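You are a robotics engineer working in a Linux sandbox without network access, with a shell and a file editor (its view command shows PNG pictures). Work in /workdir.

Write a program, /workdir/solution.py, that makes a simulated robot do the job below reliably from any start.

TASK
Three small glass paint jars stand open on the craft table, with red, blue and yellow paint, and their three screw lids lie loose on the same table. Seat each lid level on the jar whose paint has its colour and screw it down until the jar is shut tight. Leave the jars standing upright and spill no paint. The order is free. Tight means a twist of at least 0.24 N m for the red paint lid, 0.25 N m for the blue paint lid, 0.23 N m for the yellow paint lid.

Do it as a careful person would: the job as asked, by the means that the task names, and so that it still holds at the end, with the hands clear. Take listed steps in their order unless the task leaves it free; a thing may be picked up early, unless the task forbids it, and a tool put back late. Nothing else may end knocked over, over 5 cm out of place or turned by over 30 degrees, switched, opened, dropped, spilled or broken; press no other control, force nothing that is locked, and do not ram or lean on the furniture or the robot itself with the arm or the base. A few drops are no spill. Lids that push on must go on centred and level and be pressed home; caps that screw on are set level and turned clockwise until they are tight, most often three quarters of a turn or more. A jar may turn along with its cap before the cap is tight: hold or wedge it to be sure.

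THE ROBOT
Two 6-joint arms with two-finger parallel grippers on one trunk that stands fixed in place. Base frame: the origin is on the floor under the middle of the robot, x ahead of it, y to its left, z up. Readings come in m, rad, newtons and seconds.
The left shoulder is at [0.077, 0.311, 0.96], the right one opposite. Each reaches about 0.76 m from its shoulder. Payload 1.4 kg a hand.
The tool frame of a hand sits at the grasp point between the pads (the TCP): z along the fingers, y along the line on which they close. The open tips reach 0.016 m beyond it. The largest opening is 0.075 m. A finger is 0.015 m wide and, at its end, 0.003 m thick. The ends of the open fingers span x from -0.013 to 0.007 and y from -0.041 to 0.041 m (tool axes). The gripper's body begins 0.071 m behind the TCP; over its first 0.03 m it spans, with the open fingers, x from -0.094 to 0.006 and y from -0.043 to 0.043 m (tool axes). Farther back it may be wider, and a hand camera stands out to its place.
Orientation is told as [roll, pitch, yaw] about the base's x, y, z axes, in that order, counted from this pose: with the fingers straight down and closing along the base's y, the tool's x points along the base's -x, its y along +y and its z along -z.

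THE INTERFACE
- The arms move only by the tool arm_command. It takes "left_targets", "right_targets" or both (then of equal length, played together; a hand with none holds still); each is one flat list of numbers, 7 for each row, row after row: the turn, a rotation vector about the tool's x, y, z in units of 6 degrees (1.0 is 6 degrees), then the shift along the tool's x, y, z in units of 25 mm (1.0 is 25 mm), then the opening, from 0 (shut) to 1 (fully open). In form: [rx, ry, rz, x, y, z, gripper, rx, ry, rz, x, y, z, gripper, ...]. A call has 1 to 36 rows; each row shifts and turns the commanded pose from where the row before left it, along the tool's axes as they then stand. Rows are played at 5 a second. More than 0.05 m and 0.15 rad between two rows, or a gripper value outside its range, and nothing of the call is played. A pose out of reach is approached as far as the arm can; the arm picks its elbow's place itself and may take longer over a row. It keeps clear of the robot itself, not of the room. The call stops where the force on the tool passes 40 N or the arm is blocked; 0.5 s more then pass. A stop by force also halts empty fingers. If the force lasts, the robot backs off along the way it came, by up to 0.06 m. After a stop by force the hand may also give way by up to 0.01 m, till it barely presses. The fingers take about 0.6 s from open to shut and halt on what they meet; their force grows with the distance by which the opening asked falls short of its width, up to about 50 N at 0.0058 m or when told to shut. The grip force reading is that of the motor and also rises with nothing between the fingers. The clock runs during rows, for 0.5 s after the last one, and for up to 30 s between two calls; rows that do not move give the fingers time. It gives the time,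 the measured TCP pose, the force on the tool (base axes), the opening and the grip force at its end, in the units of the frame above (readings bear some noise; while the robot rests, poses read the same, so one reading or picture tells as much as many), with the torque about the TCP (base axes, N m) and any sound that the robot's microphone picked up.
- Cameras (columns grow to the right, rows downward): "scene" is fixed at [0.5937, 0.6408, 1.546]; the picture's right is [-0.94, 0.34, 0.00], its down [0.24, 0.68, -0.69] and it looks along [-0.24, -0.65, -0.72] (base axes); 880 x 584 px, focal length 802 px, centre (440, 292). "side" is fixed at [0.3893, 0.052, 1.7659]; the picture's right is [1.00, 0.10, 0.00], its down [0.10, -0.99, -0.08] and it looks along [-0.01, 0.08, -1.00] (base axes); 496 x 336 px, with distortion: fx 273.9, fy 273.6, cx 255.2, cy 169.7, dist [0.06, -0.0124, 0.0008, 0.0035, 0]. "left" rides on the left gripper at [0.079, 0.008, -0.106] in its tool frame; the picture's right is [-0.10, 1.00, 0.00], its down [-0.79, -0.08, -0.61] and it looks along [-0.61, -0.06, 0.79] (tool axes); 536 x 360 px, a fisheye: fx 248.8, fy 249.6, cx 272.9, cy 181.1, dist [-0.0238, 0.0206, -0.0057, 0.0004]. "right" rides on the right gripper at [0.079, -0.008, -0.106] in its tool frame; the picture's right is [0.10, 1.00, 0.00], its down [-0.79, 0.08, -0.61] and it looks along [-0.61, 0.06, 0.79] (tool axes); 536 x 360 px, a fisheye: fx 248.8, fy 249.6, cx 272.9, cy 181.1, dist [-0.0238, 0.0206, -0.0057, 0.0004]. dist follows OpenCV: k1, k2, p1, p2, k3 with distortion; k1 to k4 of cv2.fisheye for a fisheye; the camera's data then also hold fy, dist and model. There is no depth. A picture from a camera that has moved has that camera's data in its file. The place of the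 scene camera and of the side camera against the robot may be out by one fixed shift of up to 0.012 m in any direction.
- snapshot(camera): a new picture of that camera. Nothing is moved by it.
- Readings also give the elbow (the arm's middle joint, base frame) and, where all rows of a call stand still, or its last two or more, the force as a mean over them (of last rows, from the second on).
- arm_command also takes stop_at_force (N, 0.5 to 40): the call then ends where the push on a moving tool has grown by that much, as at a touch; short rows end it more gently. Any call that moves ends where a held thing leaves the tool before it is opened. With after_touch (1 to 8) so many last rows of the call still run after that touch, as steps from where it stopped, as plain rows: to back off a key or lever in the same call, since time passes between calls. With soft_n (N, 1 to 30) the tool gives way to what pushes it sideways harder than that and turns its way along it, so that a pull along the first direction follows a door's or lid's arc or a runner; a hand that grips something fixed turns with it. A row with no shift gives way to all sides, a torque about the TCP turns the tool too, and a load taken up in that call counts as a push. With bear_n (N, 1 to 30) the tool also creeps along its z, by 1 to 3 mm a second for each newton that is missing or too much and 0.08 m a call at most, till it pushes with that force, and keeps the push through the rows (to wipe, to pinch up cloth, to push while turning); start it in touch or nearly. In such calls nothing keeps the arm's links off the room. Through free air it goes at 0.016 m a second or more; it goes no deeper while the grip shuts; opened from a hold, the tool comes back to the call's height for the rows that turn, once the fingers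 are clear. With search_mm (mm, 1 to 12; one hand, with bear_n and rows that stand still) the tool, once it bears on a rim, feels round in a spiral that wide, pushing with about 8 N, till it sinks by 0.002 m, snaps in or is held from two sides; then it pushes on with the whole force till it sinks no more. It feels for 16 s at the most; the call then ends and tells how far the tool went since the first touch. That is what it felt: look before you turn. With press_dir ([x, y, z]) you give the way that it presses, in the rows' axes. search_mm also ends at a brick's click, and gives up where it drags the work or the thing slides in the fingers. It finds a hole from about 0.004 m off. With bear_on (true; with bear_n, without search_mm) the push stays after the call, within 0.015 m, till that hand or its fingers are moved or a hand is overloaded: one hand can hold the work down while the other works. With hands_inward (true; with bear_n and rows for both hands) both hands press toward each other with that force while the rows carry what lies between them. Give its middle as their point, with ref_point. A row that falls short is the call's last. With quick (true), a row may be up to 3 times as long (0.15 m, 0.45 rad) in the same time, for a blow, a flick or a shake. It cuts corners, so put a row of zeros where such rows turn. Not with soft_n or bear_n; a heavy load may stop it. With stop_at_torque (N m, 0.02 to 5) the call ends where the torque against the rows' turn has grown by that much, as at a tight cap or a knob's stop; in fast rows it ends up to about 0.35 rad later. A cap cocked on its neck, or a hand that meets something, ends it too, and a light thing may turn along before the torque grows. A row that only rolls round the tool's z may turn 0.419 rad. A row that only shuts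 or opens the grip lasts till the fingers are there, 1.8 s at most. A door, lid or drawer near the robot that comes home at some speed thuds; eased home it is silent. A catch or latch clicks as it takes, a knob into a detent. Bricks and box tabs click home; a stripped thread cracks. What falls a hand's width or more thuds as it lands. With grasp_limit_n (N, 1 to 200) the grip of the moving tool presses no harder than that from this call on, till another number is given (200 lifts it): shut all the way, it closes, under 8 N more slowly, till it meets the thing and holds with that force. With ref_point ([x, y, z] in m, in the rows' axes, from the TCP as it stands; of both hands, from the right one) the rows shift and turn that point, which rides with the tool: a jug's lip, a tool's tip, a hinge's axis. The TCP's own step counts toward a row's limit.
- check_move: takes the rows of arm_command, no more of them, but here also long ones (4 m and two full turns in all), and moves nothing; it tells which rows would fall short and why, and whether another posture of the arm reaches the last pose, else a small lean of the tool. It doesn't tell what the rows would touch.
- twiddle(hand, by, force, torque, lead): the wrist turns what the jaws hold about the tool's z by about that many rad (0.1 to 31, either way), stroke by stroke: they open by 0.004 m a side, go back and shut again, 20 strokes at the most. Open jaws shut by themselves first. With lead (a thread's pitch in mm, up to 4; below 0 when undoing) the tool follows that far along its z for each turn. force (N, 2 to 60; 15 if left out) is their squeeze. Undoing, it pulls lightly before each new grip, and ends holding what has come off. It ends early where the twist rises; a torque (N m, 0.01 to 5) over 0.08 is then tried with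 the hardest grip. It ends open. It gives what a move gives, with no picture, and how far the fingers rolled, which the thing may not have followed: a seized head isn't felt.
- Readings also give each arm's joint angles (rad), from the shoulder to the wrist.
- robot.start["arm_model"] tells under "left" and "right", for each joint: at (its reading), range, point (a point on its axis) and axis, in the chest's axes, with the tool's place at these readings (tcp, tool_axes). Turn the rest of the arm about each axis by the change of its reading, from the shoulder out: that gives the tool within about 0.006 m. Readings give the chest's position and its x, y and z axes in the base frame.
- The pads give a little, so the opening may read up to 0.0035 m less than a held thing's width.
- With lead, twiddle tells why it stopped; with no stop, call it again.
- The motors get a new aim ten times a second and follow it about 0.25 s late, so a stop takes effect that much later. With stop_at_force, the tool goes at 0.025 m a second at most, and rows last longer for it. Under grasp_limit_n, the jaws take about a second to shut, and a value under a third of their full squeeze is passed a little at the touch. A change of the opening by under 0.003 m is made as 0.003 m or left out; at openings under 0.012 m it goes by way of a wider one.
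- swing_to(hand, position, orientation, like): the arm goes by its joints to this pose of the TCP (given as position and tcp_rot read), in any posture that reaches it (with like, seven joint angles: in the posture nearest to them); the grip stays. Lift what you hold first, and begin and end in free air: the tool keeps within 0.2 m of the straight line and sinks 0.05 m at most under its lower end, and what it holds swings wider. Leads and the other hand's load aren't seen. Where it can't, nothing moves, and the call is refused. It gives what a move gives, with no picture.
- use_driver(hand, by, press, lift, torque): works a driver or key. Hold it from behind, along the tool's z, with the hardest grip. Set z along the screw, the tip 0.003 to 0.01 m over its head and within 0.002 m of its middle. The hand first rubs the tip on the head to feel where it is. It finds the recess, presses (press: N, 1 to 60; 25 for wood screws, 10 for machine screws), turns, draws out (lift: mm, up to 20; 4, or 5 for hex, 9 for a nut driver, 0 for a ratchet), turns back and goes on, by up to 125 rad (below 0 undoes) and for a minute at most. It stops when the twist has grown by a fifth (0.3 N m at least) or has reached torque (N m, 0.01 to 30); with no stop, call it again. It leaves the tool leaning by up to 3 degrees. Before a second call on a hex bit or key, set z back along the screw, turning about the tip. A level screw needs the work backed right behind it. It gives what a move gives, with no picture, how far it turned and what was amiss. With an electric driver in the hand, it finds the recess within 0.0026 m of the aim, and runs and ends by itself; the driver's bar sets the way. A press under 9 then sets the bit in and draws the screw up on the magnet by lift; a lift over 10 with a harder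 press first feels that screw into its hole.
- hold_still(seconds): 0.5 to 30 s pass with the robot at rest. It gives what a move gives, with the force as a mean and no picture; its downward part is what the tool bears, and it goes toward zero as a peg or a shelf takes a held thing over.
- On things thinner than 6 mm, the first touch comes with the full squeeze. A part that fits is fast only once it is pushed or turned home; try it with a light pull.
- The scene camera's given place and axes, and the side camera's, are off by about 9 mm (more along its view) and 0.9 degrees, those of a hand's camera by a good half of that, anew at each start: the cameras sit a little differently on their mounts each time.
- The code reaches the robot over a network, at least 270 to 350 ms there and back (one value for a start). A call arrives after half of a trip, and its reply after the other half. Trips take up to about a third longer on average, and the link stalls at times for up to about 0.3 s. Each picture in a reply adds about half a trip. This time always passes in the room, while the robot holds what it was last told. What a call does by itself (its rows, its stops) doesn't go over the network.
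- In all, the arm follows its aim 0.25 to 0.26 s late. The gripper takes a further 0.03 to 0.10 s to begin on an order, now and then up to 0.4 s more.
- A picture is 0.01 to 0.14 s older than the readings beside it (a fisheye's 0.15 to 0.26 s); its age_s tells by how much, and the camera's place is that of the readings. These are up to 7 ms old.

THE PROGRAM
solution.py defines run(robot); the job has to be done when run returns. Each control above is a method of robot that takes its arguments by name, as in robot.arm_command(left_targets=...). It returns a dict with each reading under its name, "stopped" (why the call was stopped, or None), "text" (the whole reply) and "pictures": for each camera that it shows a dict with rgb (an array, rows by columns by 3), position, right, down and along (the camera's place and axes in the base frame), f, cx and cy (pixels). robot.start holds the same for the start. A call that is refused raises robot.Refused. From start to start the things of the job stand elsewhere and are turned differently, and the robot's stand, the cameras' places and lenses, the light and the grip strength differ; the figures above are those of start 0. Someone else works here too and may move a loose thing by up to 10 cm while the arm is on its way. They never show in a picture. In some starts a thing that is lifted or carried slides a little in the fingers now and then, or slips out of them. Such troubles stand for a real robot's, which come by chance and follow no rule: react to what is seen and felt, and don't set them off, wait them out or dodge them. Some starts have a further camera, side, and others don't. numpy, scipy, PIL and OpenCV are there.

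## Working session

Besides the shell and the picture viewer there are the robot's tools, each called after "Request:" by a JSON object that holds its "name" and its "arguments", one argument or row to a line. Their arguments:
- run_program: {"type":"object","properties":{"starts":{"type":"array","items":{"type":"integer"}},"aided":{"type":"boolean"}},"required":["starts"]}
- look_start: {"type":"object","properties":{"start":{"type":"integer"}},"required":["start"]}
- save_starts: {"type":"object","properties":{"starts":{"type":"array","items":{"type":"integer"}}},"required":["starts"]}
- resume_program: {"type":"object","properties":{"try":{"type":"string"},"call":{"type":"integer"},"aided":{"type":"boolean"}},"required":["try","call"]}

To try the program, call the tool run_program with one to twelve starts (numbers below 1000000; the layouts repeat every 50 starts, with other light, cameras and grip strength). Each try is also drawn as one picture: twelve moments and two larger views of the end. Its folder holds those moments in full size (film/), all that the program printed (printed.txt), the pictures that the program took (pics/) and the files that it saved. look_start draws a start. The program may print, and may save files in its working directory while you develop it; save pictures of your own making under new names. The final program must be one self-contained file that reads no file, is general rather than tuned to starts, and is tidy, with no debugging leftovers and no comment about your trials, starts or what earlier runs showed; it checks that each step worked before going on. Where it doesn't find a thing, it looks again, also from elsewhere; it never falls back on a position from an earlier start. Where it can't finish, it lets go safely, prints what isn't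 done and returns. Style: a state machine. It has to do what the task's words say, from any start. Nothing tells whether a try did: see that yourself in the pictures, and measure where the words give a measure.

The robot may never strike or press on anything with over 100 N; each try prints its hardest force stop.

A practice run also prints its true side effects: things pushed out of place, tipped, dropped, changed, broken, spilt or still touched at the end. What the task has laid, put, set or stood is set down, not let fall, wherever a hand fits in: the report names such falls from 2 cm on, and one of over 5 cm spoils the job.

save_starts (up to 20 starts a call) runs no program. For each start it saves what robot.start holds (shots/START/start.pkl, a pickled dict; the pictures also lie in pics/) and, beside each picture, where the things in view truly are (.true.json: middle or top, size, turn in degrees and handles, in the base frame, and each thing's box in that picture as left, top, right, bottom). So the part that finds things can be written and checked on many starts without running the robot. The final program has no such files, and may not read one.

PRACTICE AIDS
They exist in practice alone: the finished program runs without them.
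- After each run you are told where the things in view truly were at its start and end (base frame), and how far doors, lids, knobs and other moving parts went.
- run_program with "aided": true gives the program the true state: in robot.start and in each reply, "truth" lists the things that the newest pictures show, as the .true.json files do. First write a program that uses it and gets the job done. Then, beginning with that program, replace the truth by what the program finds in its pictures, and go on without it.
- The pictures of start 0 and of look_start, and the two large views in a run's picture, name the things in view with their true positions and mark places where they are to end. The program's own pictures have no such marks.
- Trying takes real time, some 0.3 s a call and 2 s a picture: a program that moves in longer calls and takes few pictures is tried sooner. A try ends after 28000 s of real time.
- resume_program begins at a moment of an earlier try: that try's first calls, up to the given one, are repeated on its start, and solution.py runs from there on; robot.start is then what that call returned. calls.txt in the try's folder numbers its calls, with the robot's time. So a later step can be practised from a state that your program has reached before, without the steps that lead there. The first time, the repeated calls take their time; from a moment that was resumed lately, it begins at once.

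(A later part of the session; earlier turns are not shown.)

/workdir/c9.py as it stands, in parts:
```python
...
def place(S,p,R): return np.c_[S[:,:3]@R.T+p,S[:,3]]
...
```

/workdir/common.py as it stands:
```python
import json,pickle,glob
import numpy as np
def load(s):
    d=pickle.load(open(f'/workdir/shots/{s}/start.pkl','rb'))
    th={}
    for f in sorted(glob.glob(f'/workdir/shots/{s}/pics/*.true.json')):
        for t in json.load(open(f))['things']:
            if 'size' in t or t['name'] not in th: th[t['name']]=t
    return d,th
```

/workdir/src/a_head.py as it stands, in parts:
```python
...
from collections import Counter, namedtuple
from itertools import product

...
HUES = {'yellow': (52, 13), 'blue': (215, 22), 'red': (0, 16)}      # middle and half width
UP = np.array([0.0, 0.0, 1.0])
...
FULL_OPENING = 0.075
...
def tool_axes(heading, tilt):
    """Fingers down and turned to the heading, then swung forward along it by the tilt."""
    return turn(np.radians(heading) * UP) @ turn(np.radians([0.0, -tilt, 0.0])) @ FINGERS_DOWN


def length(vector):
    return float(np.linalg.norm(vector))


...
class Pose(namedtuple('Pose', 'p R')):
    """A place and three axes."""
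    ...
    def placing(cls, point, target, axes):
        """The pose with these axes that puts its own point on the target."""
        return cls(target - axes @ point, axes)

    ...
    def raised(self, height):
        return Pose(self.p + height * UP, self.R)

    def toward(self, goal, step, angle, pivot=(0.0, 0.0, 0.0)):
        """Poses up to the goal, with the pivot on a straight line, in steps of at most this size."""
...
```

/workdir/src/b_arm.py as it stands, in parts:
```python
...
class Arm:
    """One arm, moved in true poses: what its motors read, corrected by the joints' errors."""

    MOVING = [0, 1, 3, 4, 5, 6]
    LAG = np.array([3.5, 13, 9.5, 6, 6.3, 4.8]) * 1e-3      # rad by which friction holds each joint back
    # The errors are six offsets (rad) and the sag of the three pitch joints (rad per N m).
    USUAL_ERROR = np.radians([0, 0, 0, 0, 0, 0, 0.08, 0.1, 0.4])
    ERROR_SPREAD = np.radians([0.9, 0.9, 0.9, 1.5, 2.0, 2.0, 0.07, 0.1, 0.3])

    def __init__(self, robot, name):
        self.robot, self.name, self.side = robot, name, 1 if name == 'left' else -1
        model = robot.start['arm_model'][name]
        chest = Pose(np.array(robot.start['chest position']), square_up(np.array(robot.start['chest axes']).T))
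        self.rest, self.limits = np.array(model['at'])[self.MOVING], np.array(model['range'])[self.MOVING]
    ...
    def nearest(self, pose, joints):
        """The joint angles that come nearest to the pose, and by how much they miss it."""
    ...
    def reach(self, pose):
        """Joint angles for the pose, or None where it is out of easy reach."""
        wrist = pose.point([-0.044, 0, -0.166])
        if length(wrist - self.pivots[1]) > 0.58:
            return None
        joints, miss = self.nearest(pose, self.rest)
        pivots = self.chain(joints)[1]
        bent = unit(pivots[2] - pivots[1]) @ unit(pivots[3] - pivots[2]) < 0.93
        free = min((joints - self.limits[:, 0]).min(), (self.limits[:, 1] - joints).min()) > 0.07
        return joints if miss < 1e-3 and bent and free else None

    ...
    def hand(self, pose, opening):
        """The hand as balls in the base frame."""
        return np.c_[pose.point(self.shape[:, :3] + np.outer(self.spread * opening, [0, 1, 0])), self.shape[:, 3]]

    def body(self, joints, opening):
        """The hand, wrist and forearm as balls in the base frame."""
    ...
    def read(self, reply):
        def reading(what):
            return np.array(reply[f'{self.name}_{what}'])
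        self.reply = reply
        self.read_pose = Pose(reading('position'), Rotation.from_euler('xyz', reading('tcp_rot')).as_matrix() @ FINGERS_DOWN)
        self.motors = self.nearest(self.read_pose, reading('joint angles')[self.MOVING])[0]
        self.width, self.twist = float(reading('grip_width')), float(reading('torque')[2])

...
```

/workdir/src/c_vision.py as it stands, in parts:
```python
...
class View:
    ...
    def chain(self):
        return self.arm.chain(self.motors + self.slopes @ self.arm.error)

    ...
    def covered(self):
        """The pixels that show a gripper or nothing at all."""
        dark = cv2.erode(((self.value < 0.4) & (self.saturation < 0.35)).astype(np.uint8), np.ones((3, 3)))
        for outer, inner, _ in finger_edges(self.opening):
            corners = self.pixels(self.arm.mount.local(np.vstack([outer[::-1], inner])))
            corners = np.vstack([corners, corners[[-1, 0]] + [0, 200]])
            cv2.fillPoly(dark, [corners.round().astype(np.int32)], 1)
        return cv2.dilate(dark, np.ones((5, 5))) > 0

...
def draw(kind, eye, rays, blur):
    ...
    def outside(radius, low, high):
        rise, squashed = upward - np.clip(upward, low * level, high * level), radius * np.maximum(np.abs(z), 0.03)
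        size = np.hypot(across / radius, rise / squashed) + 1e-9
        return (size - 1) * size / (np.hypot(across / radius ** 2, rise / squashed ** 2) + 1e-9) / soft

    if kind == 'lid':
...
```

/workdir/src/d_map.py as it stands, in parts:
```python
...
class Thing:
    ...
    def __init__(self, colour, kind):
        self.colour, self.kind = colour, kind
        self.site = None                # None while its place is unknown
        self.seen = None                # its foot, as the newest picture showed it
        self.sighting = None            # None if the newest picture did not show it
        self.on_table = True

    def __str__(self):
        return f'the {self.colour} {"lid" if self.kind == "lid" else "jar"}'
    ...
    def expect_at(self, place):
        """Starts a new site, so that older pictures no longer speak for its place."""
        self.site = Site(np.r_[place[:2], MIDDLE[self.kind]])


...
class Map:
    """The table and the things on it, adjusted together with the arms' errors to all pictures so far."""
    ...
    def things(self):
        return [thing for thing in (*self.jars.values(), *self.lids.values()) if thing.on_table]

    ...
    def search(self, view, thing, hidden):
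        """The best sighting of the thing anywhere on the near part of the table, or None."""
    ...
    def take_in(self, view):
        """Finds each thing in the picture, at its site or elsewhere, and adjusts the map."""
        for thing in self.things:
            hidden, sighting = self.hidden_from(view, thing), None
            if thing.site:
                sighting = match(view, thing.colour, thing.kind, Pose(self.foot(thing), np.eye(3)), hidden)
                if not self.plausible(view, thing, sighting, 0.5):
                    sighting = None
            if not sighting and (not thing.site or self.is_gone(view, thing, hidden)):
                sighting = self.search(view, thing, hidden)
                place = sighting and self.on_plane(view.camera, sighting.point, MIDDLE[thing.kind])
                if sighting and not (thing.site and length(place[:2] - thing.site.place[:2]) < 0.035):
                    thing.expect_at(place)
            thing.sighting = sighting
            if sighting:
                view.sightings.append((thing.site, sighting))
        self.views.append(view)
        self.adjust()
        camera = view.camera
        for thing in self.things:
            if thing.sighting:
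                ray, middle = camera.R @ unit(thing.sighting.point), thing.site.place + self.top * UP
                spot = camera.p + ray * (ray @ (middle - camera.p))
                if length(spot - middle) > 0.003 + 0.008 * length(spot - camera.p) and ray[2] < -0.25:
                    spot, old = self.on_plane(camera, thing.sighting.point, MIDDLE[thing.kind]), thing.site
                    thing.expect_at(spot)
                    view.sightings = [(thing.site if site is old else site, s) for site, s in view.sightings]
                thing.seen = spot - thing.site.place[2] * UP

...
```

```bash
cd /workdir && cat runs/011_start0/printed.txt | cut -c1-260 | head -60; cat runs/014_start0/printed.txt | cut -c1-200 | head -60
```

```text
grip     t=7.0 r p=[ 0.4011 -0.1569  0.8036] rpy=[-0.2 -4.8 -0.1] w=0.0509 gf=49.6 F=[-0.6 -0.6  2.1] T=[ 0.   -0.06  0.02] 
   TRUE    jar [0.376, -0.178, 0.804] yaw -84.0 tilt 0 [0.77, 0.838]
set      t=13.3 r p=[ 0.3754 -0.181   0.8037] rpy=[-0.4 -5.1 -0.2] w=0.0509 gf=49.9 F=[ 0.7 -0.2  0. ] T=[0.03 0.04 0.  ] 
   TRUE    jar [0.378, -0.18, 0.794] yaw -85.0 tilt 0 [0.76, 0.828]
   TRUE    lid [0.51, -0.21, 0.867] yaw -89.0 tilt 1 [0.859, 0.876]
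off [0.0021 0.002  0.0116]
   TRUE    lid [0.367, -0.181, 0.864] yaw -89.0 tilt 17 [0.851, 0.878]
d [-0.0018 -0.0006  0.0017]
down     t=36.7 r p=[ 0.3823 -0.1824  0.8376] rpy=[-0.1 -5.1 -0.1] w=0.0427 gf=50.1 F=[-1.1  0.4  4.5] T=[-0.05 -0.06  0.05] 
   TRUE    lid [0.381, -0.18, 0.827] yaw -89.0 tilt 1 [0.819, 0.835]   jar [0.38, -0.18, 0.794] yaw -85.0 tilt 1 [0.76, 0.829]
   TRUE    lid [0.38, -0.18, 0.827] yaw -89.0 tilt 0 [0.819, 0.834]   jar [0.38, -0.18, 0.794] yaw -85.0 tilt 0 [0.76, 0.828]
hold     t=46.6 l p=[0.3595 0.1504 0.9956] rpy=[  0.2 -39.2 -20.2] w=0.0749 gf=0.0 F=[ 3.3 -1.2  3.2] T=[ 0.1   0.07 -0.06] 
hold     t=50.9 l p=[ 0.3753 -0.1739  0.9031] rpy=[  2.  -82.7 -39.8] w=0.0749 gf=0.0 F=[-2.1  3.8  3.6] T=[ 0.04  0.12 -0.05] 
hold     t=53.0 l p=[ 0.3717 -0.1755  0.8464] rpy=[ -0.6 -81.9 -37.7] w=0.0749 gf=0.0 F=[-0.8  3.3  3.6] T=[0.16 0.09 0.01] 
hold     t=56.1 l p=[ 0.3743 -0.1735  0.7776] rpy=[ -0.3 -82.2 -37.3] w=0.0749 gf=0.1 F=[-1.8  2.5  3.1] T=[ 0.09  0.06 -0.02] 
   TRUE    lid [0.38, -0.18, 0.827] yaw -89.0 tilt 0 [0.819, 0.834]   jar [0.38, -0.18, 0.794] yaw -85.0 tilt 0 [0.76, 0.828]
grip     t=58.5 l p=[ 0.3741 -0.1738  0.7775] rpy=[ -1.1 -82.4 -36.6] w=0.0502 gf=50.1 F=[-1.9  2.8  2.2] T=[-0.11  0.02 -0.04] 
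   TRUE    lid [0.379, -0.18, 0.828] yaw -88.0 tilt 2 [0.819, 0.836]   jar [0.38, -0.179, 0.795] yaw -84.0 tilt 2 [0.759, 0.83]
screw    t=61.7 r p=[ 0.4098 -0.21    0.9177] rpy=[ -0.4  10.  -37.9] w=0.0598 gf=0.1 F=[-5.5 -0.7 -1.5] T=[-0.05 -0.06  0.09] 
   TRUE    lid [0.38, -0.18, 0.828] yaw -88.0 tilt 2 [0.819, 0.836]   jar [0.38, -0.179, 0.795] yaw -84.0 tilt 2 [0.759, 0.83]
screw    t=63.9 r p=[ 0.3804 -0.1794  0.8702] rpy=[  0.1  10.  -37.9] w=0.0598 gf=0.0 F=[ 8.3  0.7 -1.8] T=[-0.03  0.08  0.09] 
   TRUE    lid [0.38, -0.18, 0.828] yaw -88.0 tilt 2 [0.819, 0.836]   jar [0.38, -0.179, 0.795] yaw -84.0 tilt 2 [0.759, 0.83]
grip     t=65.7 r p=[ 0.3791 -0.1795  0.8698] rpy=[  0.   10.  -38.2] w=0.0506 gf=0.1 F=[ 4.1 -0.3 -0.9] T=[-0.03  0.04  0.04] 
screw    t=67.7 r p=[ 0.3818 -0.182   0.8363] rpy=[  0.   10.3 -38. ] w=0.0506 gf=0.1 F=[-0.5  0.6  2.9] T=[ 0.02  0.07 -0.04] 
   TRUE    lid [0.38, -0.18, 0.828] yaw -88.0 tilt 2 [0.819, 0.836]   jar [0.38, -0.179, 0.795] yaw -84.0 tilt 2 [0.759, 0.83]
every row is in reach
every row is in reach
f10 yaw -20.1 w 0.0432 7.8 Tz 0.25 -0.19 
   TRUE    lid [0.381, -0.18, 0.825] yaw 20.0 tilt 2 [0.816, 0.833]   jar [0.382, -0.18, 0.795] yaw -84.0 tilt 2 [0.759, 0.83]
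f10 yaw -24.0 w 0.0432 7.9 Tz 0.32 -0.16 
   TRUE    lid [0.381, -0.18, 0.825] yaw 18.0 tilt 2 [0.816, 0.833]   jar [0.382, -0.18, 0.795] yaw -84.0 tilt 2 [0.759, 0.83]
f10 yaw -28.0 w 0.0432 6.4 Tz 0.33 -0.12 
   TRUE    lid [0.381, -0.18, 0.825] yaw 17.0 tilt 2 [0.816, 0.833]   jar [0.382, -0.18, 0.795] yaw -84.0 tilt 2 [0.759, 0.83]
f10 yaw -31.9 w 0.0432 6.6 Tz 0.32 -0.24 
   TRUE    lid [0.381, -0.18, 0.825] yaw 14.0 tilt 2 [0.816, 0.833]   jar [0.382, -0.18, 0.795] yaw -84.0 tilt 2 [0.759, 0.83]
f10 yaw -35.4 w 0.0432 6.3 Tz 0.29 -0.29 
   TRUE    lid [0.381, -0.18, 0.825] yaw 13.0 tilt 2 [0.816, 0.833]   jar [0.382, -0.18, 0.795] yaw -84.0 tilt 2 [0.759, 0.83]
f10 yaw -39.5 w 0.0432 7.3 Tz 0.38 -0.33 
   TRUE    lid [0.38, -0.181, 0.825] yaw 12.0 tilt 2 [0.816, 0.833]   jar [0.381, -0.18, 0.795] yaw -84.0 tilt 2 [0.759, 0.83]
f10 yaw -43.6 w 0.0434 8.5 Tz 0.39 -0.31 
   TRUE    lid [0.38, -0.181, 0.825] yaw 11.0 tilt 2 [0.816, 0.833]   jar [0.381, -0.18, 0.795] yaw -84.0 tilt 2 [0.759, 0.83]
f10 yaw -47.5 w 0.0434 9.3 Tz 0.39 -0.37 
   TRUE    lid [0.38, -0.181, 0.825] yaw 11.0 tilt 2 [0.816, 0.833]   jar [0.382, -0.18, 0.795] yaw -84.0 tilt 2 [0.759, 0.83]
   TRUE    lid [0.38, -0.181, 0.825] yaw 11.0 tilt 2 [0.816, 0.833]   jar [0.382, -0.18, 0.795] yaw -84.0 tilt 2 [0.759, 0.83]
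back yaw -12.5 w 0.0545 0.1 Tz -0.09 -0.05 
   TRUE    lid [0.381, -0.181, 0.825] yaw 12.0 tilt 2 [0.816, 0.833]   jar [0.382, -0.18, 0.795] yaw -84.0 tilt 2 [0.759, 0.83]
f16 yaw -12.9 w 0.0427 12.3 Tz 0.38 -0.24 
f16 yaw -15.0 w 0.0427 12.7 Tz 0.44 -0.28 
f16 yaw -17.8 w 0.0427 12.8 Tz 0.48 -0.35 
f16 yaw -20.5 w 0.0427 12.8 Tz 0.51 -0.35 
f16 yaw -23.6 w 0.0427 13.0 Tz 0.53 -0.37 
   TRUE    lid [0.38, -0.181, 0.825] yaw 1.0 tilt 2 [0.816, 0.833]   jar [0.382, -0.18, 0.795] yaw -84.0 tilt 2 [0.759, 0.83]
back yaw -12.7 w 0.0538 0.1 Tz -0.11 -0.03 
   TRUE    lid [0.381, -0.181, 0.825] yaw 1.0 tilt 2 [0.816, 0.833]   jar [0.382, -0.18, 0.795] yaw -84.0 tilt 2 [0.759, 0.83]
f24 yaw -13.0 w 0.043 24.3 Tz 0.23 -0.23 
f24 yaw -14.0 w 0.043 24.4 Tz 0.64 -0.47 
f24 yaw -15.2 w 0.043 24.7 Tz 0.94 -0.76 
f24 yaw -18.0 w 0.043 24.5 Tz 0.8 -0.67 
f24 yaw -21.6 w 0.0427 23.5 Tz 0.78 -0.61 
   TRUE    lid [0.377, -0.183, 0.825] yaw -1.0 tilt 3 [0.816, 0.834]   jar [0.379, -0.183, 0.795] yaw -86.0 tilt 3 [0.759, 0.83]
back yaw -12.9 w 0.0538 0.0 Tz -0.04 -0.06 
   TRUE    lid [0.379, -0.182, 0.825] yaw 0.0 tilt 3 [0.816, 0.834]   jar [0.38, -0.181, 0.795] yaw -86.0 tilt 3 [0.759, 0.831]
f200 yaw -13.0 w 0.0427 50.0 Tz 0.31 -0.21 
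f200 yaw -13.6 w 0.0427 49.9 Tz 0.63 -0.49 
f200 yaw -14.6 w 0.0427 49.7 Tz 0.95 -0.76 
f200 yaw -15.9 w 0.0427 50.3 Tz 1.17 -1.03 
f200 yaw -17.6 w 0.0427 49.9 Tz 1.39 -1.15 
f200 yaw -19.4 w 0.0427 49.9 Tz 1.68 -1.38 
f200 yaw -21.4 w 0.0427 50.0 Tz 1.69 -1.38 
f200 yaw -24.9 w 0.0427 49.5 Tz 1.66 -1.43 
f200 yaw -28.5 w 0.0425 48.0 Tz 1.56 -1.47 
f200 yaw -30.3 w 0.0422 47.6 Tz 1.76 -1.57 
   TRUE    lid [0.369, -0.188, 0.826] yaw -7.0 tilt 7 [0.815, 0.837]   jar [0.373, -0.189, 0.796] yaw -92.0 tilt 7 [0.758, 0.834]
back yaw -12.7 w 0.0542 0.1 Tz -0.08 -0.04 
   TRUE    lid [0.376, -0.179, 0.826] yaw -2.0 tilt 8 [0.815, 0.837]   jar [0.38, -0.18, 0.796] yaw -88.0 tilt 8 [0.758, 0.834]
```

View /workdir/runs/012_start0/film.png

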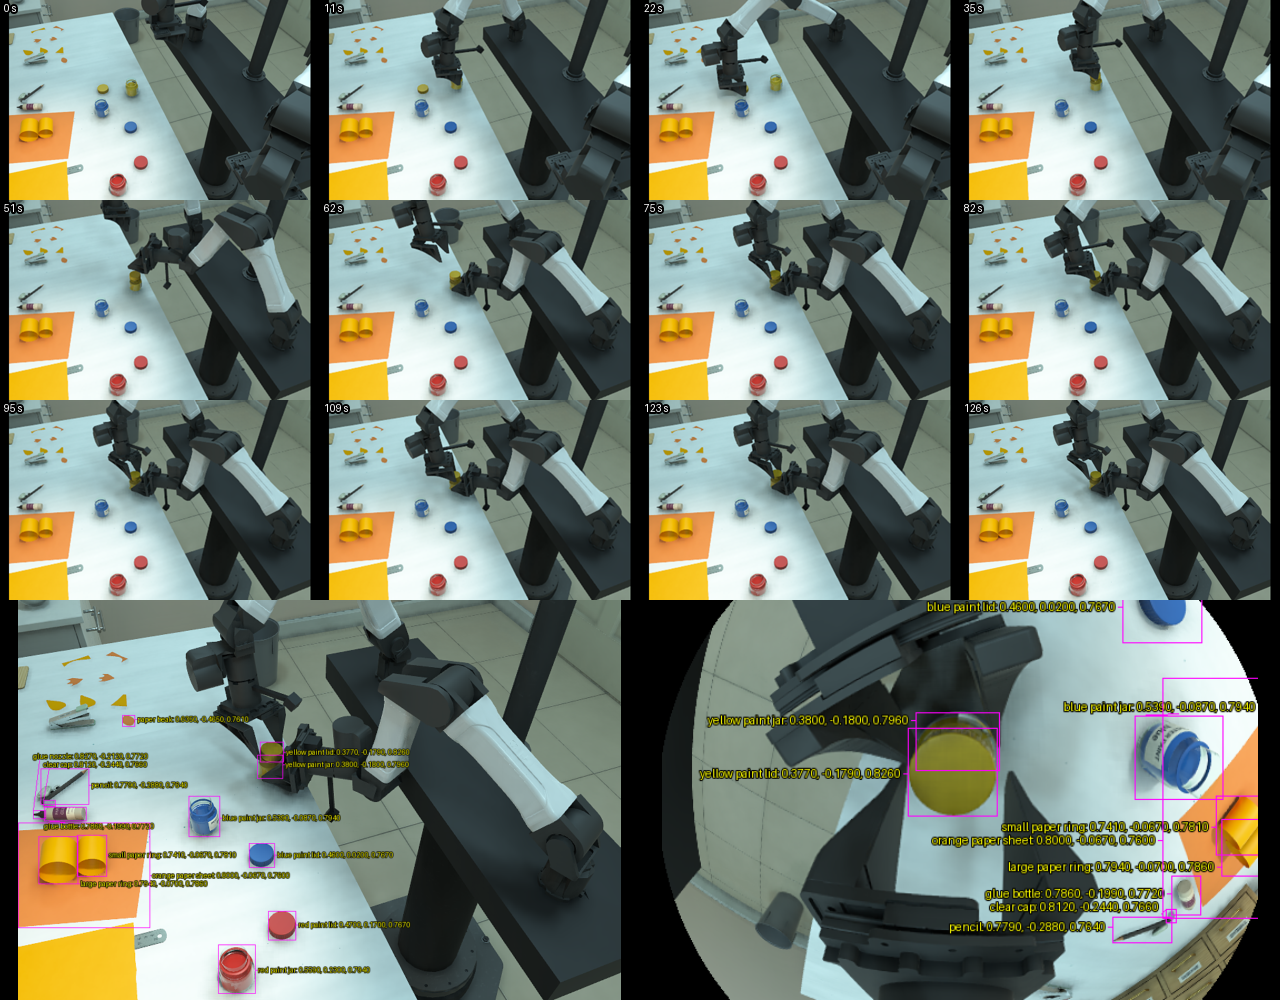

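```bash
cd /workdir && python3 -c "
from common import load
import numpy as np
for s in range(40):
    d,th=load(s)
    o=f'{s:2d} e{th[\"blue paint lid\"][\"centre\"][0]-0.14:.2f}'
    for k in ('jar','lid'):
        for c in ('red','blue','yellow'):
            t=th.get(f'{c} paint {k}'); o+=f' {c[0]}{k[0]}({t[\"centre\"][0]:.3f},{t[\"centre\"][1]:+.3f})' if t else ' ?'
    print(o, np.round(d['left_position'][:2],2), np.round(d['right_position'][:2],2))
"
```

```text
 0 e0.32 rj(0.559,+0.230) bj(0.539,-0.087) yj(0.403,-0.156) rl(0.470,+0.170) bl(0.460,+0.020) yl(0.510,-0.210) [0.27 0.46] [ 0.25 -0.1 ]
 1 e0.27 rj(0.494,+0.091) bj(0.469,-0.138) yj(0.383,-0.226) rl(0.420,+0.120) bl(0.410,-0.030) yl(0.460,-0.260) [0.29 0.42] [ 0.33 -0.22]
 2 e0.27 rj(0.515,+0.202) bj(0.474,+0.033) yj(0.407,-0.115) rl(0.420,+0.170) bl(0.410,+0.020) yl(0.460,-0.210) [0.25 0.48] [ 0.3  -0.14]
 3 e0.32 rj(0.560,+0.225) bj(0.498,-0.046) yj(0.379,-0.113) rl(0.470,+0.170) bl(0.460,+0.020) yl(0.510,-0.210) [0.26 0.47] [ 0.25 -0.12]
 4 e0.27 rj(0.498,+0.172) bj(0.484,-0.123) yj(0.319,-0.113) rl(0.420,+0.170) bl(0.410,+0.020) yl(0.460,-0.210) [0.27 0.45] [ 0.3  -0.14]
 5 e0.27 rj(0.506,+0.176) bj(0.455,-0.135) yj(0.385,-0.190) rl(0.420,+0.170) bl(0.410,+0.020) yl(0.460,-0.210) [0.28 0.45] [ 0.29 -0.16]
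 6 e0.27 rj(0.520,+0.217) bj(0.485,-0.051) yj(0.319,-0.070) rl(0.420,+0.220) bl(0.410,+0.070) yl(0.460,-0.160) [0.33 0.21] [ 0.26 -0.08]
 7 e0.32 rj(0.545,+0.266) bj(0.568,+0.002) yj(0.381,-0.114) rl(0.470,+0.220) bl(0.460,+0.070) yl(0.510,-0.160) [0.25 0.48] [ 0.31 -0.12]
 8 e0.32 rj(0.571,+0.107) bj(0.542,+0.028) yj(0.403,-0.191) rl(0.470,+0.170) bl(0.460,+0.020) yl(0.510,-0.210) [0.3  0.14] [ 0.3  -0.14]
 9 e0.32 rj(0.420,+0.085) bj(0.528,+0.038) yj(0.539,-0.128) rl(0.470,+0.170) bl(0.460,+0.020) yl(0.510,-0.210) [0.26 0.46] [ 0.26 -0.08]
10 e0.37 rj(0.623,+0.107) bj(0.618,-0.122) yj(0.510,-0.110) rl(0.520,+0.120) bl(0.510,-0.030) yl(0.560,-0.260) [0.31 0.12] [ 0.29 -0.16]
11 e0.37 rj(0.523,+0.099) bj(0.606,-0.013) yj(0.483,-0.199) rl(0.520,+0.170) bl(0.510,+0.020) yl(0.560,-0.210) [0.27 0.45] [ 0.25 -0.12]
12 e0.37 rj(0.620,+0.147) bj(0.590,+0.001) yj(0.581,-0.136) rl(0.520,+0.170) bl(0.510,+0.020) yl(0.560,-0.210) [0.3  0.13] [ 0.32 -0.11]
13 e0.32 rj(0.551,+0.154) bj(0.574,-0.028) yj(0.391,-0.156) rl(0.470,+0.170) bl(0.460,+0.020) yl(0.510,-0.210) [0.27 0.46] [ 0.31 -0.13]
14 e0.32 rj(0.555,-0.011) bj(0.543,-0.108) yj(0.395,-0.117) rl(0.470,+0.170) bl(0.460,+0.020) yl(0.510,-0.210) [0.26 0.07] [ 0.3  -0.15]
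15 e0.37 rj(0.462,+0.094) bj(0.614,+0.056) yj(0.439,-0.146) rl(0.520,+0.170) bl(0.510,+0.020) yl(0.560,-0.210) [0.29 0.16] [ 0.25 -0.11]
16 e0.27 rj(0.513,+0.186) bj(0.491,+0.009) yj(0.383,-0.147) rl(0.420,+0.170) bl(0.410,+0.020) yl(0.460,-0.210) [0.26 0.47] [ 0.3  -0.15]
17 e0.37 rj(0.620,+0.157) bj(0.600,-0.110) yj(0.455,-0.110) rl(0.520,+0.170) bl(0.510,+0.020) yl(0.560,-0.210) [0.27 0.46] [ 0.32 -0.11]
18 e0.32 rj(0.569,+0.030) bj(0.433,-0.124) yj(0.352,-0.020) rl(0.470,+0.120) bl(0.460,-0.030) yl(0.510,-0.260) [0.28 0.44] [ 0.3  -0.14]
19 e0.32 rj(0.542,+0.091) bj(0.556,-0.045) yj(0.384,-0.025) rl(0.470,+0.120) bl(0.460,-0.030) yl(0.510,-0.260) [0.27 0.46] [ 0.29 -0.16]
20 e0.32 rj(0.496,+0.041) bj(0.503,-0.162) yj(0.416,-0.198) rl(0.470,+0.120) bl(0.460,-0.030) yl(0.510,-0.260) [0.29 0.42] [ 0.3  -0.25]
21 e0.32 rj(0.542,+0.167) bj(0.573,-0.077) yj(0.381,+0.055) rl(0.470,+0.170) bl(0.460,+0.020) yl(0.510,-0.210) [0.25 0.48] [ 0.31 -0.13]
22 e0.27 rj(0.455,+0.140) bj(0.514,+0.044) yj(0.333,-0.017) rl(0.420,+0.220) bl(0.410,+0.070) yl(0.460,-0.160) [0.29 0.16] [ 0.27 -0.06]
23 e0.37 rj(0.623,+0.175) bj(0.611,-0.033) yj(0.391,-0.092) ? bl(0.510,+0.020) yl(0.560,-0.210) [0.26 0.47] [ 0.25 -0.11]
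24 e0.32 rj(0.570,+0.030) bj(0.528,-0.086) yj(0.415,-0.199) rl(0.470,+0.170) bl(0.460,+0.020) yl(0.510,-0.210) [0.27 0.06] [ 0.33 -0.22]
25 e0.32 rj(0.568,+0.063) bj(0.547,-0.118) yj(0.392,-0.203) rl(0.470,+0.120) bl(0.460,-0.030) yl(0.510,-0.260) [0.28 0.43] [ 0.3  -0.15]
26 e0.37 rj(0.518,+0.101) bj(0.611,-0.070) yj(0.517,-0.120) rl(0.520,+0.170) bl(0.510,+0.020) yl(0.560,-0.210) [0.3  0.14] [ 0.3  -0.14]
27 e0.32 rj(0.561,+0.161) bj(0.476,-0.169) yj(0.413,-0.252) rl(0.470,+0.120) bl(0.460,-0.030) yl(0.510,-0.260) [0.29 0.43] [ 0.29 -0.16]
28 e0.37 rj(0.593,+0.154) bj(0.598,+0.043) yj(0.428,+0.060) rl(0.520,+0.220) bl(0.510,+0.070) yl(0.560,-0.160) [0.24 0.49] [ 0.26 -0.08]
29 e0.27 rj(0.508,+0.138) bj(0.473,-0.063) yj(0.408,-0.138) rl(0.420,+0.170) bl(0.410,+0.020) yl(0.460,-0.210) [0.27 0.46] [ 0.34 -0.2 ]
30 e0.32 rj(0.538,+0.055) bj(0.449,-0.056) yj(0.377,-0.008) rl(0.470,+0.170) bl(0.460,+0.020) yl(0.510,-0.210) [0.26 0.46] [ 0.3  -0.14]
31 e0.32 rj(0.448,+0.095) bj(0.525,-0.119) yj(0.434,-0.063) rl(0.470,+0.170) bl(0.460,+0.020) yl(0.510,-0.210) [0.3  0.15] [ 0.24 -0.13]
32 e0.27 rj(0.499,+0.121) bj(0.509,-0.153) yj(0.372,-0.176) rl(0.420,+0.120) bl(0.410,-0.030) yl(0.460,-0.260) [0.28 0.43] [ 0.33 -0.21]
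33 e0.32 rj(0.468,+0.146) bj(0.552,+0.054) yj(0.401,-0.031) rl(0.470,+0.220) bl(0.460,+0.070) yl(0.510,-0.160) [0.34 0.2 ] [ 0.26 -0.07]
34 e0.32 rj(0.570,+0.127) bj(0.531,-0.004) yj(0.358,+0.109) rl(0.470,+0.220) bl(0.460,+0.070) yl(0.510,-0.160) [0.3  0.16] [ 0.27 -0.07]
35 e0.32 rj(0.471,+0.048) bj(0.575,-0.068) yj(0.357,-0.102) rl(0.470,+0.120) bl(0.460,-0.030) yl(0.510,-0.260) [0.31 0.13] [ 0.29 -0.16]
36 e0.32 rj(0.479,+0.042) bj(0.555,-0.081) yj(0.435,-0.133) rl(0.470,+0.120) bl(0.460,-0.030) yl(0.510,-0.260) [0.28 0.44] [ 0.3  -0.15]
37 e0.32 rj(0.543,+0.162) bj(0.532,+0.034) yj(0.383,+0.003) rl(0.470,+0.120) bl(0.460,-0.030) yl(0.510,-0.260) [0.25 0.47] [ 0.31 -0.13]
38 e0.32 rj(0.557,+0.143) bj(0.510,-0.056) yj(0.386,-0.017) rl(0.470,+0.170) bl(0.460,+0.020) yl(0.510,-0.210) [0.26 0.47] [ 0.31 -0.11]
39 e0.37 rj(0.603,+0.167) bj(0.602,-0.124) yj(0.522,-0.107) rl(0.520,+0.170) bl(0.510,+0.020) yl(0.560,-0.210) [0.27 0.46] [ 0.31 -0.13]
```

```bash
cd /workdir && python3 - <<'EOF'
import re
s=open('src/c_vision.py').read()
s=s.replace("""        dark = cv2.erode(((self.value < 0.4) & (self.saturation < 0.35)).astype(np.uint8), np.ones((3, 3)))""",
"""        dark = (self.value < 0.4) & (self.saturation < 0.35) | (self.value < 0.15)
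        dark = cv2.erode(dark.astype(np.uint8), np.ones((3, 3)))""")
s=s.replace("""        return (size - 1) * size / (np.hypot(across / radius ** 2, rise / squashed ** 2) + 1e-9) / soft
""","""        distance = (size - 1) * size / (np.hypot(across / radius ** 2, rise / squashed ** 2) + 1e-9)
        return np.maximum(distance, np.abs(across) - radius) / soft
""")
open('src/c_vision.py','w').write(s)
s=open('src/d_map.py').read()
s=s.replace("""        self.on_table = True

    def __str__""","""        self.missing = True             # whether it has yet to be found, or found again
        self.on_table = True

    def __str__""")
s=s.replace("""                sighting = self.search(view, thing, hidden)
                place""","""                thing.missing = True
                sighting = self.search(view, thing, hidden)
                place""")
s=s.replace("""            if sighting:
                view.sightings.append""","""            if sighting:
                thing.missing = False
                view.sightings.append""")
open('src/d_map.py','w').write(s)
EOF
cat > src/e_plan.py <<'EOF'
# ------------------------------------------------------------------------------------- the planner

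Grasp = namedtuple('Grasp', 'arm heading tilt pose opening')        # the pose is counted from the thing's foot
Trip = namedtuple('Trip', 'grasp lift path')                        # the path lists places of the foot
Station = namedtuple('Station', 'turner holder heading')

STROKE = 26                     # the turning hand swings this far to either side
STROKE_OPENING = 0.055
HOOK_TILT = 18                  # by this much the lid leans while it is hooked over the neck


def holding_pose(foot, heading):
    """The hand that holds a jar low down from the side; its camera hangs beside the table."""
    return Pose.placing(np.array([-0.002, 0, 0.010]), foot + 0.017 * UP, tool_axes(heading, 82))


def turning_pose(foot, heading):
    """The hand around a seated lid, leaning away from the hand that holds the jar."""
    return Pose.placing(np.array([0, 0, 0.009]), foot + 0.0685 * UP, tool_axes(heading, -10))


def box_gap(balls, low, high):
    outside = np.maximum(np.maximum(low - balls[:, :3], balls[:, :3] - high), 0)
    return (np.linalg.norm(outside, axis=1) - balls[:, 3]).min(initial=1)


class Planner:
    """Chooses grasps, ways and places on the map."""

    BEAM = np.array([[-0.2, -0.44, 0.776], [0.157, 0.44, 0.843]])       # the robot's own cross beam
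    HEADROOM = 0.095            # over the table, a hand this high clears every jar
    CELL = 0.01

    def __init__(self, world):
        self.map = world

    def partner(self, arm):
        return next(other for other in self.map.arms if other is not arm)

    def gaps(self, balls, skip=(), shifts=np.zeros((1, 2))):
        """For each shift of the balls along the table, their least distance from the things on it."""
        balls = balls[balls[:, 2] - balls[:, 3] < self.map.top + self.HEADROOM]
        least = np.full(len(shifts), 0.03)
        for thing in self.map.things:
            if thing.site and thing not in skip:
                beside = np.linalg.norm(shifts[:, None] + balls[:, :2] - thing.site.place[:2], axis=2) - thing.radius
                above = balls[:, 2] - self.map.top - thing.height
                gap = np.hypot(np.maximum(beside, 0), np.maximum(above, 0)) - balls[:, 3]
                least = np.minimum(least, gap.min(1, initial=1))
        return least

    def room(self, arm, pose, opening, skip=()):
        """The arm's least distance from the things, the beam and the table's edge; -1 if out of reach."""
        joints = arm.reach(pose)
        if joints is None:
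            return -1
        balls = arm.body(joints, opening)
        low = balls[(balls[:, 2] - balls[:, 3] < self.map.top + 0.005) & (balls[:, 3] > 0.005)]
        table = box_gap(low, np.array([self.map.edge, -2, 0]), np.array([2, 2, self.map.top + 0.005]))
        return min(self.gaps(balls, skip)[0], box_gap(balls, *self.BEAM), table - 0.004)

    def overhead(self, arm, pose):
        """The pose, raised as far as the hand needs to clear every jar."""
        balls = arm.hand(pose, FULL_OPENING)
        return pose.raised(max(0, self.map.top + self.HEADROOM - (balls[:, 2] - balls[:, 3]).min()))

    def route(self, arm, goal):
        """True joint angles that lead straight up, across and straight down to the goal."""
        def along(poses):
            for pose in poses:
                route.append(arm.nearest(pose, route[-1])[0])

        route, over = [arm.joints], self.overhead(arm, goal)
        along(arm.pose.toward(self.overhead(arm, arm.pose), 0.02, 0.1))
        first, last = route[-1], arm.nearest(over, arm.rest)[0]
        count = int(max(np.abs(last - first).max() / 0.09, length(over.p - arm.chain(first)[0].p) / 0.035)) + 1
        for joints in np.linspace(first, last, count + 1)[1:]:
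            route.append(arm.nearest(self.overhead(arm, arm.chain(joints)[0]), joints)[0])
        along(over.toward(goal, 0.02, 0.1))
        return route[1:]

    @staticmethod
    def bearing(arm, place):
        """The heading from the arm's first joint to the place."""
        away = place - arm.pivots[0]
        return np.degrees(np.arctan2(away[1], away[0]))

    def grasps(self, thing, arms, steepest=45):
        """The ways to take the thing from above, those with most room and least tilt first."""
        foot, options = self.map.foot(thing), []
        for arm, tilt, swing in product(arms, range(5, steepest + 1, 8), range(-90, 91, 15)):
            heading = self.bearing(arm, foot) + swing
            if thing.kind == 'lid':
                point, height, opening = [-0.002, 0, 0.016], 0.0025 + 0.009 * np.sin(np.radians(tilt)), 0.06
            else:
                point, height, opening = [-0.002, 0, 0], 0.040, 0.07
            pose = Pose.placing(np.array(point), height * UP, tool_axes(heading, tilt))
            gap = self.gaps(arm.hand(Pose(foot + pose.p, pose.R), opening), [thing])[0]
            if gap > 0.003:
                cost = 0.6 / (1 + (gap / 0.008) ** 2) + tilt / 100 + abs(swing) / 400 + length(foot - arm.pivots[0]) / 3
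                options.append((cost, Grasp(arm, heading, tilt, pose, opening)))
        for _, grasp in sorted(options, key=lambda option: option[0]):
            pose = Pose(foot + grasp.pose.p, grasp.pose.R)
            if self.room(grasp.arm, pose, grasp.opening, [thing]) > 0.003 and grasp.arm.reach(self.overhead(grasp.arm, pose)) is not None:
                yield grasp

    def way(self, thing, grasp, lift, goals):
        """The roomiest short path to one of the goals (x, y and an extra cost), or None."""
        arm, foot, edge = grasp.arm, self.map.foot(thing), self.map.edge
        cells = [(i, j) for i in range(-45, 46) for j in range(-80, 81)
                 if edge < foot[0] + i * self.CELL < edge + Map.WORK_DEPTH and abs(foot[1] + j * self.CELL) < 0.42]
        shifts = np.array(cells) * self.CELL
        pose = Pose(foot + grasp.pose.p + lift * UP, grasp.pose.R)
        angles = np.linspace(0, 2 * np.pi, 12, endpoint=False)
        rim = foot + (lift + 0.002) * UP + (thing.radius - 0.001) * np.c_[np.cos(angles), np.sin(angles), 0 * angles]
        balls = np.vstack([arm.hand(pose, 2 * thing.radius), np.c_[rim, np.full(12, 0.002)], np.r_[rim.mean(0), 0.002]])
        gaps = self.gaps(balls, [thing], shifts)
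        stretch = np.linalg.norm(pose.point(Arm.WRIST) + np.c_[shifts, 0 * gaps] - arm.pivots[1], axis=1)
        depth = foot[0] + shifts[:, 0] - edge
        tolls = 1 + (0.012 / np.maximum(gaps, 0.001)) ** 3 + 300 * np.abs(depth - np.clip(depth, 0.05, 0.25))
        least = min(0.005, gaps[cells.index((0, 0))] - 0.0005) if (0, 0) in cells else 0.005
        tolls = {cell: toll for cell, toll, fits in zip(cells, tolls, (gaps > least) & (stretch < Arm.STRETCH)) if fits}

        costs, parents, queue = {}, {}, [(0.0, (0, 0), None)]
        while queue:
            cost, cell, parent = heapq.heappop(queue)
            if cell not in costs:
                costs[cell], parents[cell] = cost, parent
                for i, j in product((-1, 0, 1), repeat=2):
                    near = cell[0] + i, cell[1] + j
                    if near in tolls and near not in costs:
                        heapq.heappush(queue, (cost + self.CELL * (i * i + j * j) ** 0.5 * tolls[near], near, cell))

        ends = [(tuple(np.round((goal[:2] - foot[:2]) / self.CELL).astype(int)), goal) for goal in goals]
        ends = sorted((end for end in ends if end[0] in costs), key=lambda end: costs[end[0]] + end[1][2])
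        for cell, goal in ends[:6]:
            last, steps = np.r_[goal[:2], foot[2]], []
            while cell:
                steps, cell = [foot + self.CELL * np.r_[cell, 0]] + steps, parents[cell]
            path = uniform_filter1d(np.array([foot] * 2 + steps + [last] * 3), 3, axis=0, mode='nearest')[2:-1]
            checks = [(place + lift * UP, 2 * thing.radius) for place in path[4::5]] + [(last, grasp.opening)]
            if all(self.room(arm, Pose(place + grasp.pose.p, pose.R), opening, [thing]) > least for place, opening in checks):
                return path
        return None

    def trip(self, thing, goals, arms, steepest=45):
        """How to carry the thing to one of the goals, as low over the table as there is a way; or None."""
        if not len(goals):
            return None
        grasps = list(islice(self.grasps(thing, arms, steepest), 24))
        for lift, grasp in product((0.007, 0.024, 0.085), grasps[:3] + grasps[3::3]):
            path = self.way(thing, grasp, lift, goals)
            if path is not None:
                return Trip(grasp, lift, path)
        return None

    def station(self, turner, jar, foot, margin):
        """How one hand can hold the jar on this foot while the other turns its lid, or None."""
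        holder, skip = self.partner(turner), [jar]
        if foot[0] < self.map.edge + 0.02 + 2 * margin:
            return None
        for heading in turner.side * np.array([38, 30, 46, 22, 54, 62]):
            if self.room(holder, holding_pose(foot, heading), FULL_OPENING, skip) > margin and all(
                    self.room(turner, turning_pose(foot, heading + swing), STROKE_OPENING, skip) > margin
                    for swing in (-STROKE, STROKE)):
                return Station(turner, holder, heading)
        return None

    def free_places(self, thing, xs, ys, distance):
        """Those of the places that keep this distance from all other things."""
        others = np.array([other.site.place[:2] for other in self.map.things if other.site and other is not thing])
        return [place for place in np.array(list(product(xs, ys))) if all(length(place - other) > distance for other in others)]

    def work_places(self, turner, jar):
        """Goals for the jar along the table's edge, on the side of the arm that is to turn its lid."""
        places = self.free_places(jar, [self.map.edge + 0.055], turner.side * np.arange(0.04, 0.35, 0.02), 0.085)
        return [np.r_[place, 0.0] for place in places if self.station(turner, jar, np.r_[place, self.map.top], 0.012)]

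    def places_round(self, thing, centre, nearest, farthest):
        """Goals for the thing on a ring about the centre."""
        offsets = np.arange(-farthest, farthest + 0.005, 0.01)
        places = self.free_places(thing, centre[0] + offsets, centre[1] + offsets, 0.058)
        return [np.r_[place, 20 * length(place - centre[:2])] for place in places
                if nearest <= length(place - centre[:2]) <= farthest and place[0] > self.map.edge + 0.04]

    def hook_heading(self, grasp, jar):
        """The heading along which the held lid is hooked over the jar's neck, or None."""
        arm, foot = grasp.arm, self.map.foot(jar)
        for swing in (0, 15, -15, 30, -30, 45, -45, 60, -60):
            heading = np.clip(self.bearing(arm, foot) + swing, -70, 70)
            poses = [Pose(foot + height * UP, tool_axes(heading, grasp.tilt + lean))
                     for height, lean in ((0.078, 0), (0.088, HOOK_TILT), (0.125, HOOK_TILT))]
            if all(self.room(arm, pose, grasp.opening, [jar]) > 0.008 for pose in poses):
                return heading
        return None


EOF
python3 - <<'EOF'
s=open('/workdir/src/b_arm.py').read()
s=s.replace("""    MOVING = [0, 1, 3, 4, 5, 6]
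""","""    MOVING = [0, 1, 3, 4, 5, 6]
    WRIST, STRETCH = [-0.044, 0, -0.166], 0.58              # in tool axes, and at most so far from the shoulder
""")
s=s.replace("""        wrist = pose.point([-0.044, 0, -0.166])
        if length(wrist - self.pivots[1]) > 0.58:""","""        if length(pose.point(self.WRIST) - self.pivots[1]) > self.STRETCH:""")
s=s.replace("wrist = pose.point([-0.044, 0, -0.166])","wrist = pose.point(self.WRIST)")
open('/workdir/src/b_arm.py','w').write(s)
s=open('/workdir/src/a_head.py').read()
s=s.replace("from itertools import product","from itertools import islice, product")
open('/workdir/src/a_head.py','w').write(s)
EOF
cat > t3.py <<'EOF'
import sys,time
exec(''.join(open(f'src/{f}.py').read() for f in ('a_head','b_arm','c_vision','d_map','e_plan')))
from common import load
np.set_printoptions(precision=3,suppress=True,linewidth=200)
class RB: pass
def setup(s):
    d,th=load(s); rb=RB(); rb.start=d
    arms=[Arm(rb,'right'),Arm(rb,'left')]; M=Map(arms); b=np.array(th['blue paint lid']['centre']); M.edge=b[0]-0.14
    for t in M.things:
        t.expect_at(th[f'{t.colour} paint {t.kind}']['centre'] if f'{t.colour} paint {t.kind}' in th else b+[0.01,0.15,0])
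    return arms,M,Planner(M)
def desc(t): return f'{t.grasp.arm.name[0]} h{t.grasp.heading:.0f} t{t.grasp.tilt} lift{t.lift} n{len(t.path)}' if t else 'NONE'
if __name__=='__main__':
  for s in map(int,sys.argv[1:]):
    arms,M,P=setup(s)
    for c in HUES:
        t0=time.time(); jar,lid=M.jars[c],M.lids[c]; home=M.foot(jar)
        turner=min(arms,key=lambda a:length(M.foot(lid)-a.pivots[0])); o=f'{s} {c[0]} {turner.name[0]} '
        if not P.station(turner,jar,home,0.008):
            W=P.work_places(turner,jar); t=P.trip(jar,W,arms); o+=f'W{len(W)} jar[{desc(t)}]'
            if not t: print(o,'!!!!'); continue
            jar.expect_at(t.path[-1])
        f=M.foot(jar); st=P.station(turner,jar,f,0.006); o+=f' at {f[:2]} hd {st and st.heading}'
        t=P.trip(lid,P.places_round(lid,f,0.06,0.11),[turner],21); o+=f' lid[{desc(t)}]'
        if t: o+=f' hook {P.hook_heading(t.grasp,jar)}'[:11]
        lid.on_table=False; jar.kind='capped'
        if length(f-home)>0.02:
            t=P.trip(jar,P.places_round(jar,home,0,0.03),arms); o+=f' back[{desc(t)}]'
            if t: jar.expect_at(t.path[-1]); o+=f' {length(t.path[-1]-home):.3f}'
        print(o,f'{time.time()-t0:.1f}s',flush=True)
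EOF
python3 t3.py 0 1 2 4 10 11 12 23
```

```text
0 y r  at [ 0.403 -0.156] hd -30 lid[r h11 t5 lift0.007 n8] hook 22.78 0.3s
0 b l W11 jar[l h-24 t37 lift0.007 n32] at [0.375 0.14 ] hd 38 lid[l h-35 t13 lift0.007 n11] hook -26.9 back[r h54 t21 lift0.007 n26] 0.000 2.5s
0 r l W11 jar[l h-8 t13 lift0.007 n21] at [0.375 0.24 ] hd 38 lid[l h-18 t5 lift0.007 n10] hook -10.7 back[l h-11 t5 lift0.007 n20] 0.010 0.8s
1 y r W0 jar[NONE] !!!!
1 b r W0 jar[NONE] !!!!
1 r l W0 jar[NONE] !!!!
2 y r W0 jar[NONE] !!!!
2 b l W0 jar[NONE] !!!!
2 r l W0 jar[NONE] !!!!
4 y r W0 jar[NONE] !!!!
4 b l W0 jar[NONE] !!!!
4 r l W0 jar[NONE] !!!!
10 y r W14 jar[r h23 t13 lift0.007 n12] at [ 0.425 -0.12 ] hd -38 lid[r h5 t13 lift0.007 n17] hook 26.22 back[r h26 t5 lift0.007 n12] 0.000 1.0s
10 b r W14 jar[r h18 t29 lift0.007 n25] at [ 0.425 -0.2  ] hd -38 lid[r h76 t21 lift0.007 n20] hook 15.30 back[NONE] 4.3s
10 r l W14 jar[l h-19 t37 lift0.007 n23] at [0.425 0.08 ] hd 30 lid[l h-21 t13 lift0.007 n9] hook -31.0 back[NONE] 3.2s
11 y r W13 jar[r h13 t5 lift0.007 n9] at [ 0.425 -0.2  ] hd -38 lid[r h10 t13 lift0.007 n11] hook 15.32 back[r h15 t5 lift0.007 n9] 0.000 0.9s
11 b l W14 jar[r h28 t37 lift0.007 n28] at [0.425 0.08 ] hd 30 lid[l h-77 t21 lift0.007 n10] hook -31.0 back[NONE] 2.7s
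11 r l W8 jar[l h-38 t13 lift0.007 n14] at [0.425 0.2  ] hd 30 lid[l h-16 t5 lift0.007 n7] hook -15.3 back[l h-15 t5 lift0.007 n13] 0.010 0.7s
12 y r W14 jar[r h17 t21 lift0.007 n19] at [ 0.425 -0.14 ] hd -38 lid[r h10 t13 lift0.007 n11] hook 23.67 back[NONE] 4.4s
12 b l W14 jar[l h-29 t37 lift0.007 n23] at [0.425 0.1  ] hd 38 lid[l h-17 t21 lift0.007 n10] hook -28.7 back[NONE] 3.2s
12 r l W7 jar[l h-15 t29 lift0.007 n25] at [0.425 0.24 ] hd 38 lid[l h-16 t5 lift0.007 n10] hook -9.31 back[NONE] 3.7s
23 y r W13 jar[r h32 t5 lift0.007 n6] at [ 0.425 -0.08 ] hd -30 lid[r h10 t13 lift0.007 n16] hook 31.07 back[r h31 t5 lift0.007 n4] 0.020 1.1s
23 b l W14 jar[r h26 t37 lift0.007 n27] at [0.425 0.1  ] hd 38 lid[l h-17 t21 lift0.007 n10] hook -28.7 back[NONE] 2.7s
23 r l W7 jar[l h-13 t29 lift0.007 n23] at [0.425 0.26 ] hd 38 lid[l h-16 t5 lift0.007 n8] hook -6.25 back[NONE] 3.6s
```

```bash
cd /workdir && cat > c1.py <<'EOF'
from t3 import *
arms,M,P=setup(1); r,l=arms
for dx in (0.055,0.07):
 for y in (-0.12,-0.2,-0.3):
  for hd in (-30,-38,-46,-54,-62):
    f=np.array([M.edge+dx,y,0.76]); pose=holding_pose(f,hd); q=l.reach(pose)
    if q is None: print(dx,y,hd,'unreach',np.degrees(l.nearest(pose,l.rest)[0]).round()); continue
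    b=l.body(q,0.075); low=b[(b[:,2]-b[:,3]<0.765)&(b[:,3]>0.005)]
    g=[box_gap(x[None],*P.BEAM) for x in b]; i=int(np.argmin(g))
    print(dx,y,hd,'beam',round(min(g),3),i,len(b),b[i],'table',round(box_gap(low,np.array([M.edge,-2,0]),np.array([2,2,0.765])),3),[round(P.room(r,turning_pose(f,hd+s),0.055,M.things),3) for s in (-26,26)])
EOF
python3 c1.py
```

```text
0.055 -0.12 -30 beam -0.029 191 201 [ 0.169 -0.008  0.848  0.042] table 0.045 [np.float64(0.03), np.float64(0.03)]
0.055 -0.12 -38 unreach [ 67.  57. 131. -88. 119.   4.]
0.055 -0.12 -46 unreach [ 64.  57. 133. -88. 108.   3.]
0.055 -0.12 -54 unreach [ 60.  57. 134. -88.  96.   1.]
0.055 -0.12 -62 unreach [ 56.  57. 134. -88.  84.  -1.]
0.055 -0.2 -30 beam -0.028 192 201 [ 0.159 -0.046  0.857  0.042] table 0.045 [np.float64(0.03), np.float64(0.03)]
0.055 -0.2 -38 beam -0.025 192 201 [ 0.169 -0.027  0.855  0.042] table 0.033 [np.float64(0.03), np.float64(0.03)]
0.055 -0.2 -46 beam -0.015 192 201 [ 0.181 -0.01   0.854  0.042] table 0.019 [np.float64(0.03), np.float64(0.03)]
0.055 -0.2 -54 beam -0.002 192 201 [0.195 0.003 0.854 0.042] table 0.003 [np.float64(0.03), np.float64(0.03)]
0.055 -0.2 -62 beam 0.014 192 201 [0.212 0.014 0.853 0.042] table -0.014 [np.float64(0.03), np.float64(0.03)]
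0.055 -0.3 -30 beam -0.026 192 201 [ 0.163 -0.145  0.858  0.042] table 0.045 [np.float64(0.03), np.float64(0.03)]
0.055 -0.3 -38 beam -0.021 192 201 [ 0.173 -0.126  0.856  0.042] table 0.033 [np.float64(0.03), np.float64(0.03)]
0.055 -0.3 -46 beam -0.011 192 201 [ 0.186 -0.109  0.855  0.042] table 0.019 [np.float64(0.03), np.float64(0.03)]
0.055 -0.3 -54 beam 0.003 192 201 [ 0.201 -0.095  0.854  0.042] table 0.003 [np.float64(0.03), np.float64(0.03)]
0.055 -0.3 -62 beam 0.02 192 201 [ 0.218 -0.083  0.853  0.042] table -0.014 [np.float64(0.03), np.float64(0.03)]
0.07 -0.12 -30 beam -0.026 192 201 [0.167 0.032 0.856 0.042] table 0.03 [np.float64(0.03), np.float64(0.03)]
0.07 -0.12 -38 unreach [ 65.  57. 129. -87. 117.   4.]
0.07 -0.12 -46 unreach [ 61.  57. 131. -88. 105.   2.]
0.07 -0.12 -54 unreach [ 57.  57. 132. -88.  93.   0.]
0.07 -0.12 -62 unreach [ 53.  57. 132. -88.  82.  -1.]
0.07 -0.2 -30 beam -0.022 192 201 [ 0.172 -0.046  0.857  0.042] table 0.03 [np.float64(0.03), np.float64(0.03)]
0.07 -0.2 -38 beam -0.015 192 201 [ 0.182 -0.028  0.855  0.042] table 0.018 [np.float64(0.03), np.float64(0.03)]
0.07 -0.2 -46 beam -0.003 192 201 [ 0.194 -0.011  0.854  0.042] table 0.004 [np.float64(0.03), np.float64(0.03)]
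0.07 -0.2 -54 beam 0.01 192 201 [0.208 0.002 0.854 0.042] table -0.012 [np.float64(0.03), np.float64(0.03)]
0.07 -0.2 -62 beam 0.026 192 201 [0.224 0.013 0.853 0.042] table -0.017 [np.float64(0.03), np.float64(0.03)]
0.07 -0.3 -30 beam -0.018 192 201 [ 0.176 -0.145  0.858  0.042] table 0.03 [np.float64(0.03), np.float64(0.03)]
0.07 -0.3 -38 beam -0.01 192 201 [ 0.186 -0.126  0.856  0.042] table 0.018 [np.float64(0.03), np.float64(0.03)]
0.07 -0.3 -46 beam 0.002 192 201 [ 0.199 -0.109  0.854  0.042] table 0.004 [np.float64(0.03), np.float64(0.03)]
0.07 -0.3 -54 beam 0.016 192 201 [ 0.214 -0.095  0.854  0.042] table -0.012 [np.float64(0.03), np.float64(0.03)]
0.07 -0.3 -62 beam 0.033 192 201 [ 0.231 -0.084  0.853  0.042] table -0.017 [np.float64(0.03), np.float64(0.03)]
```

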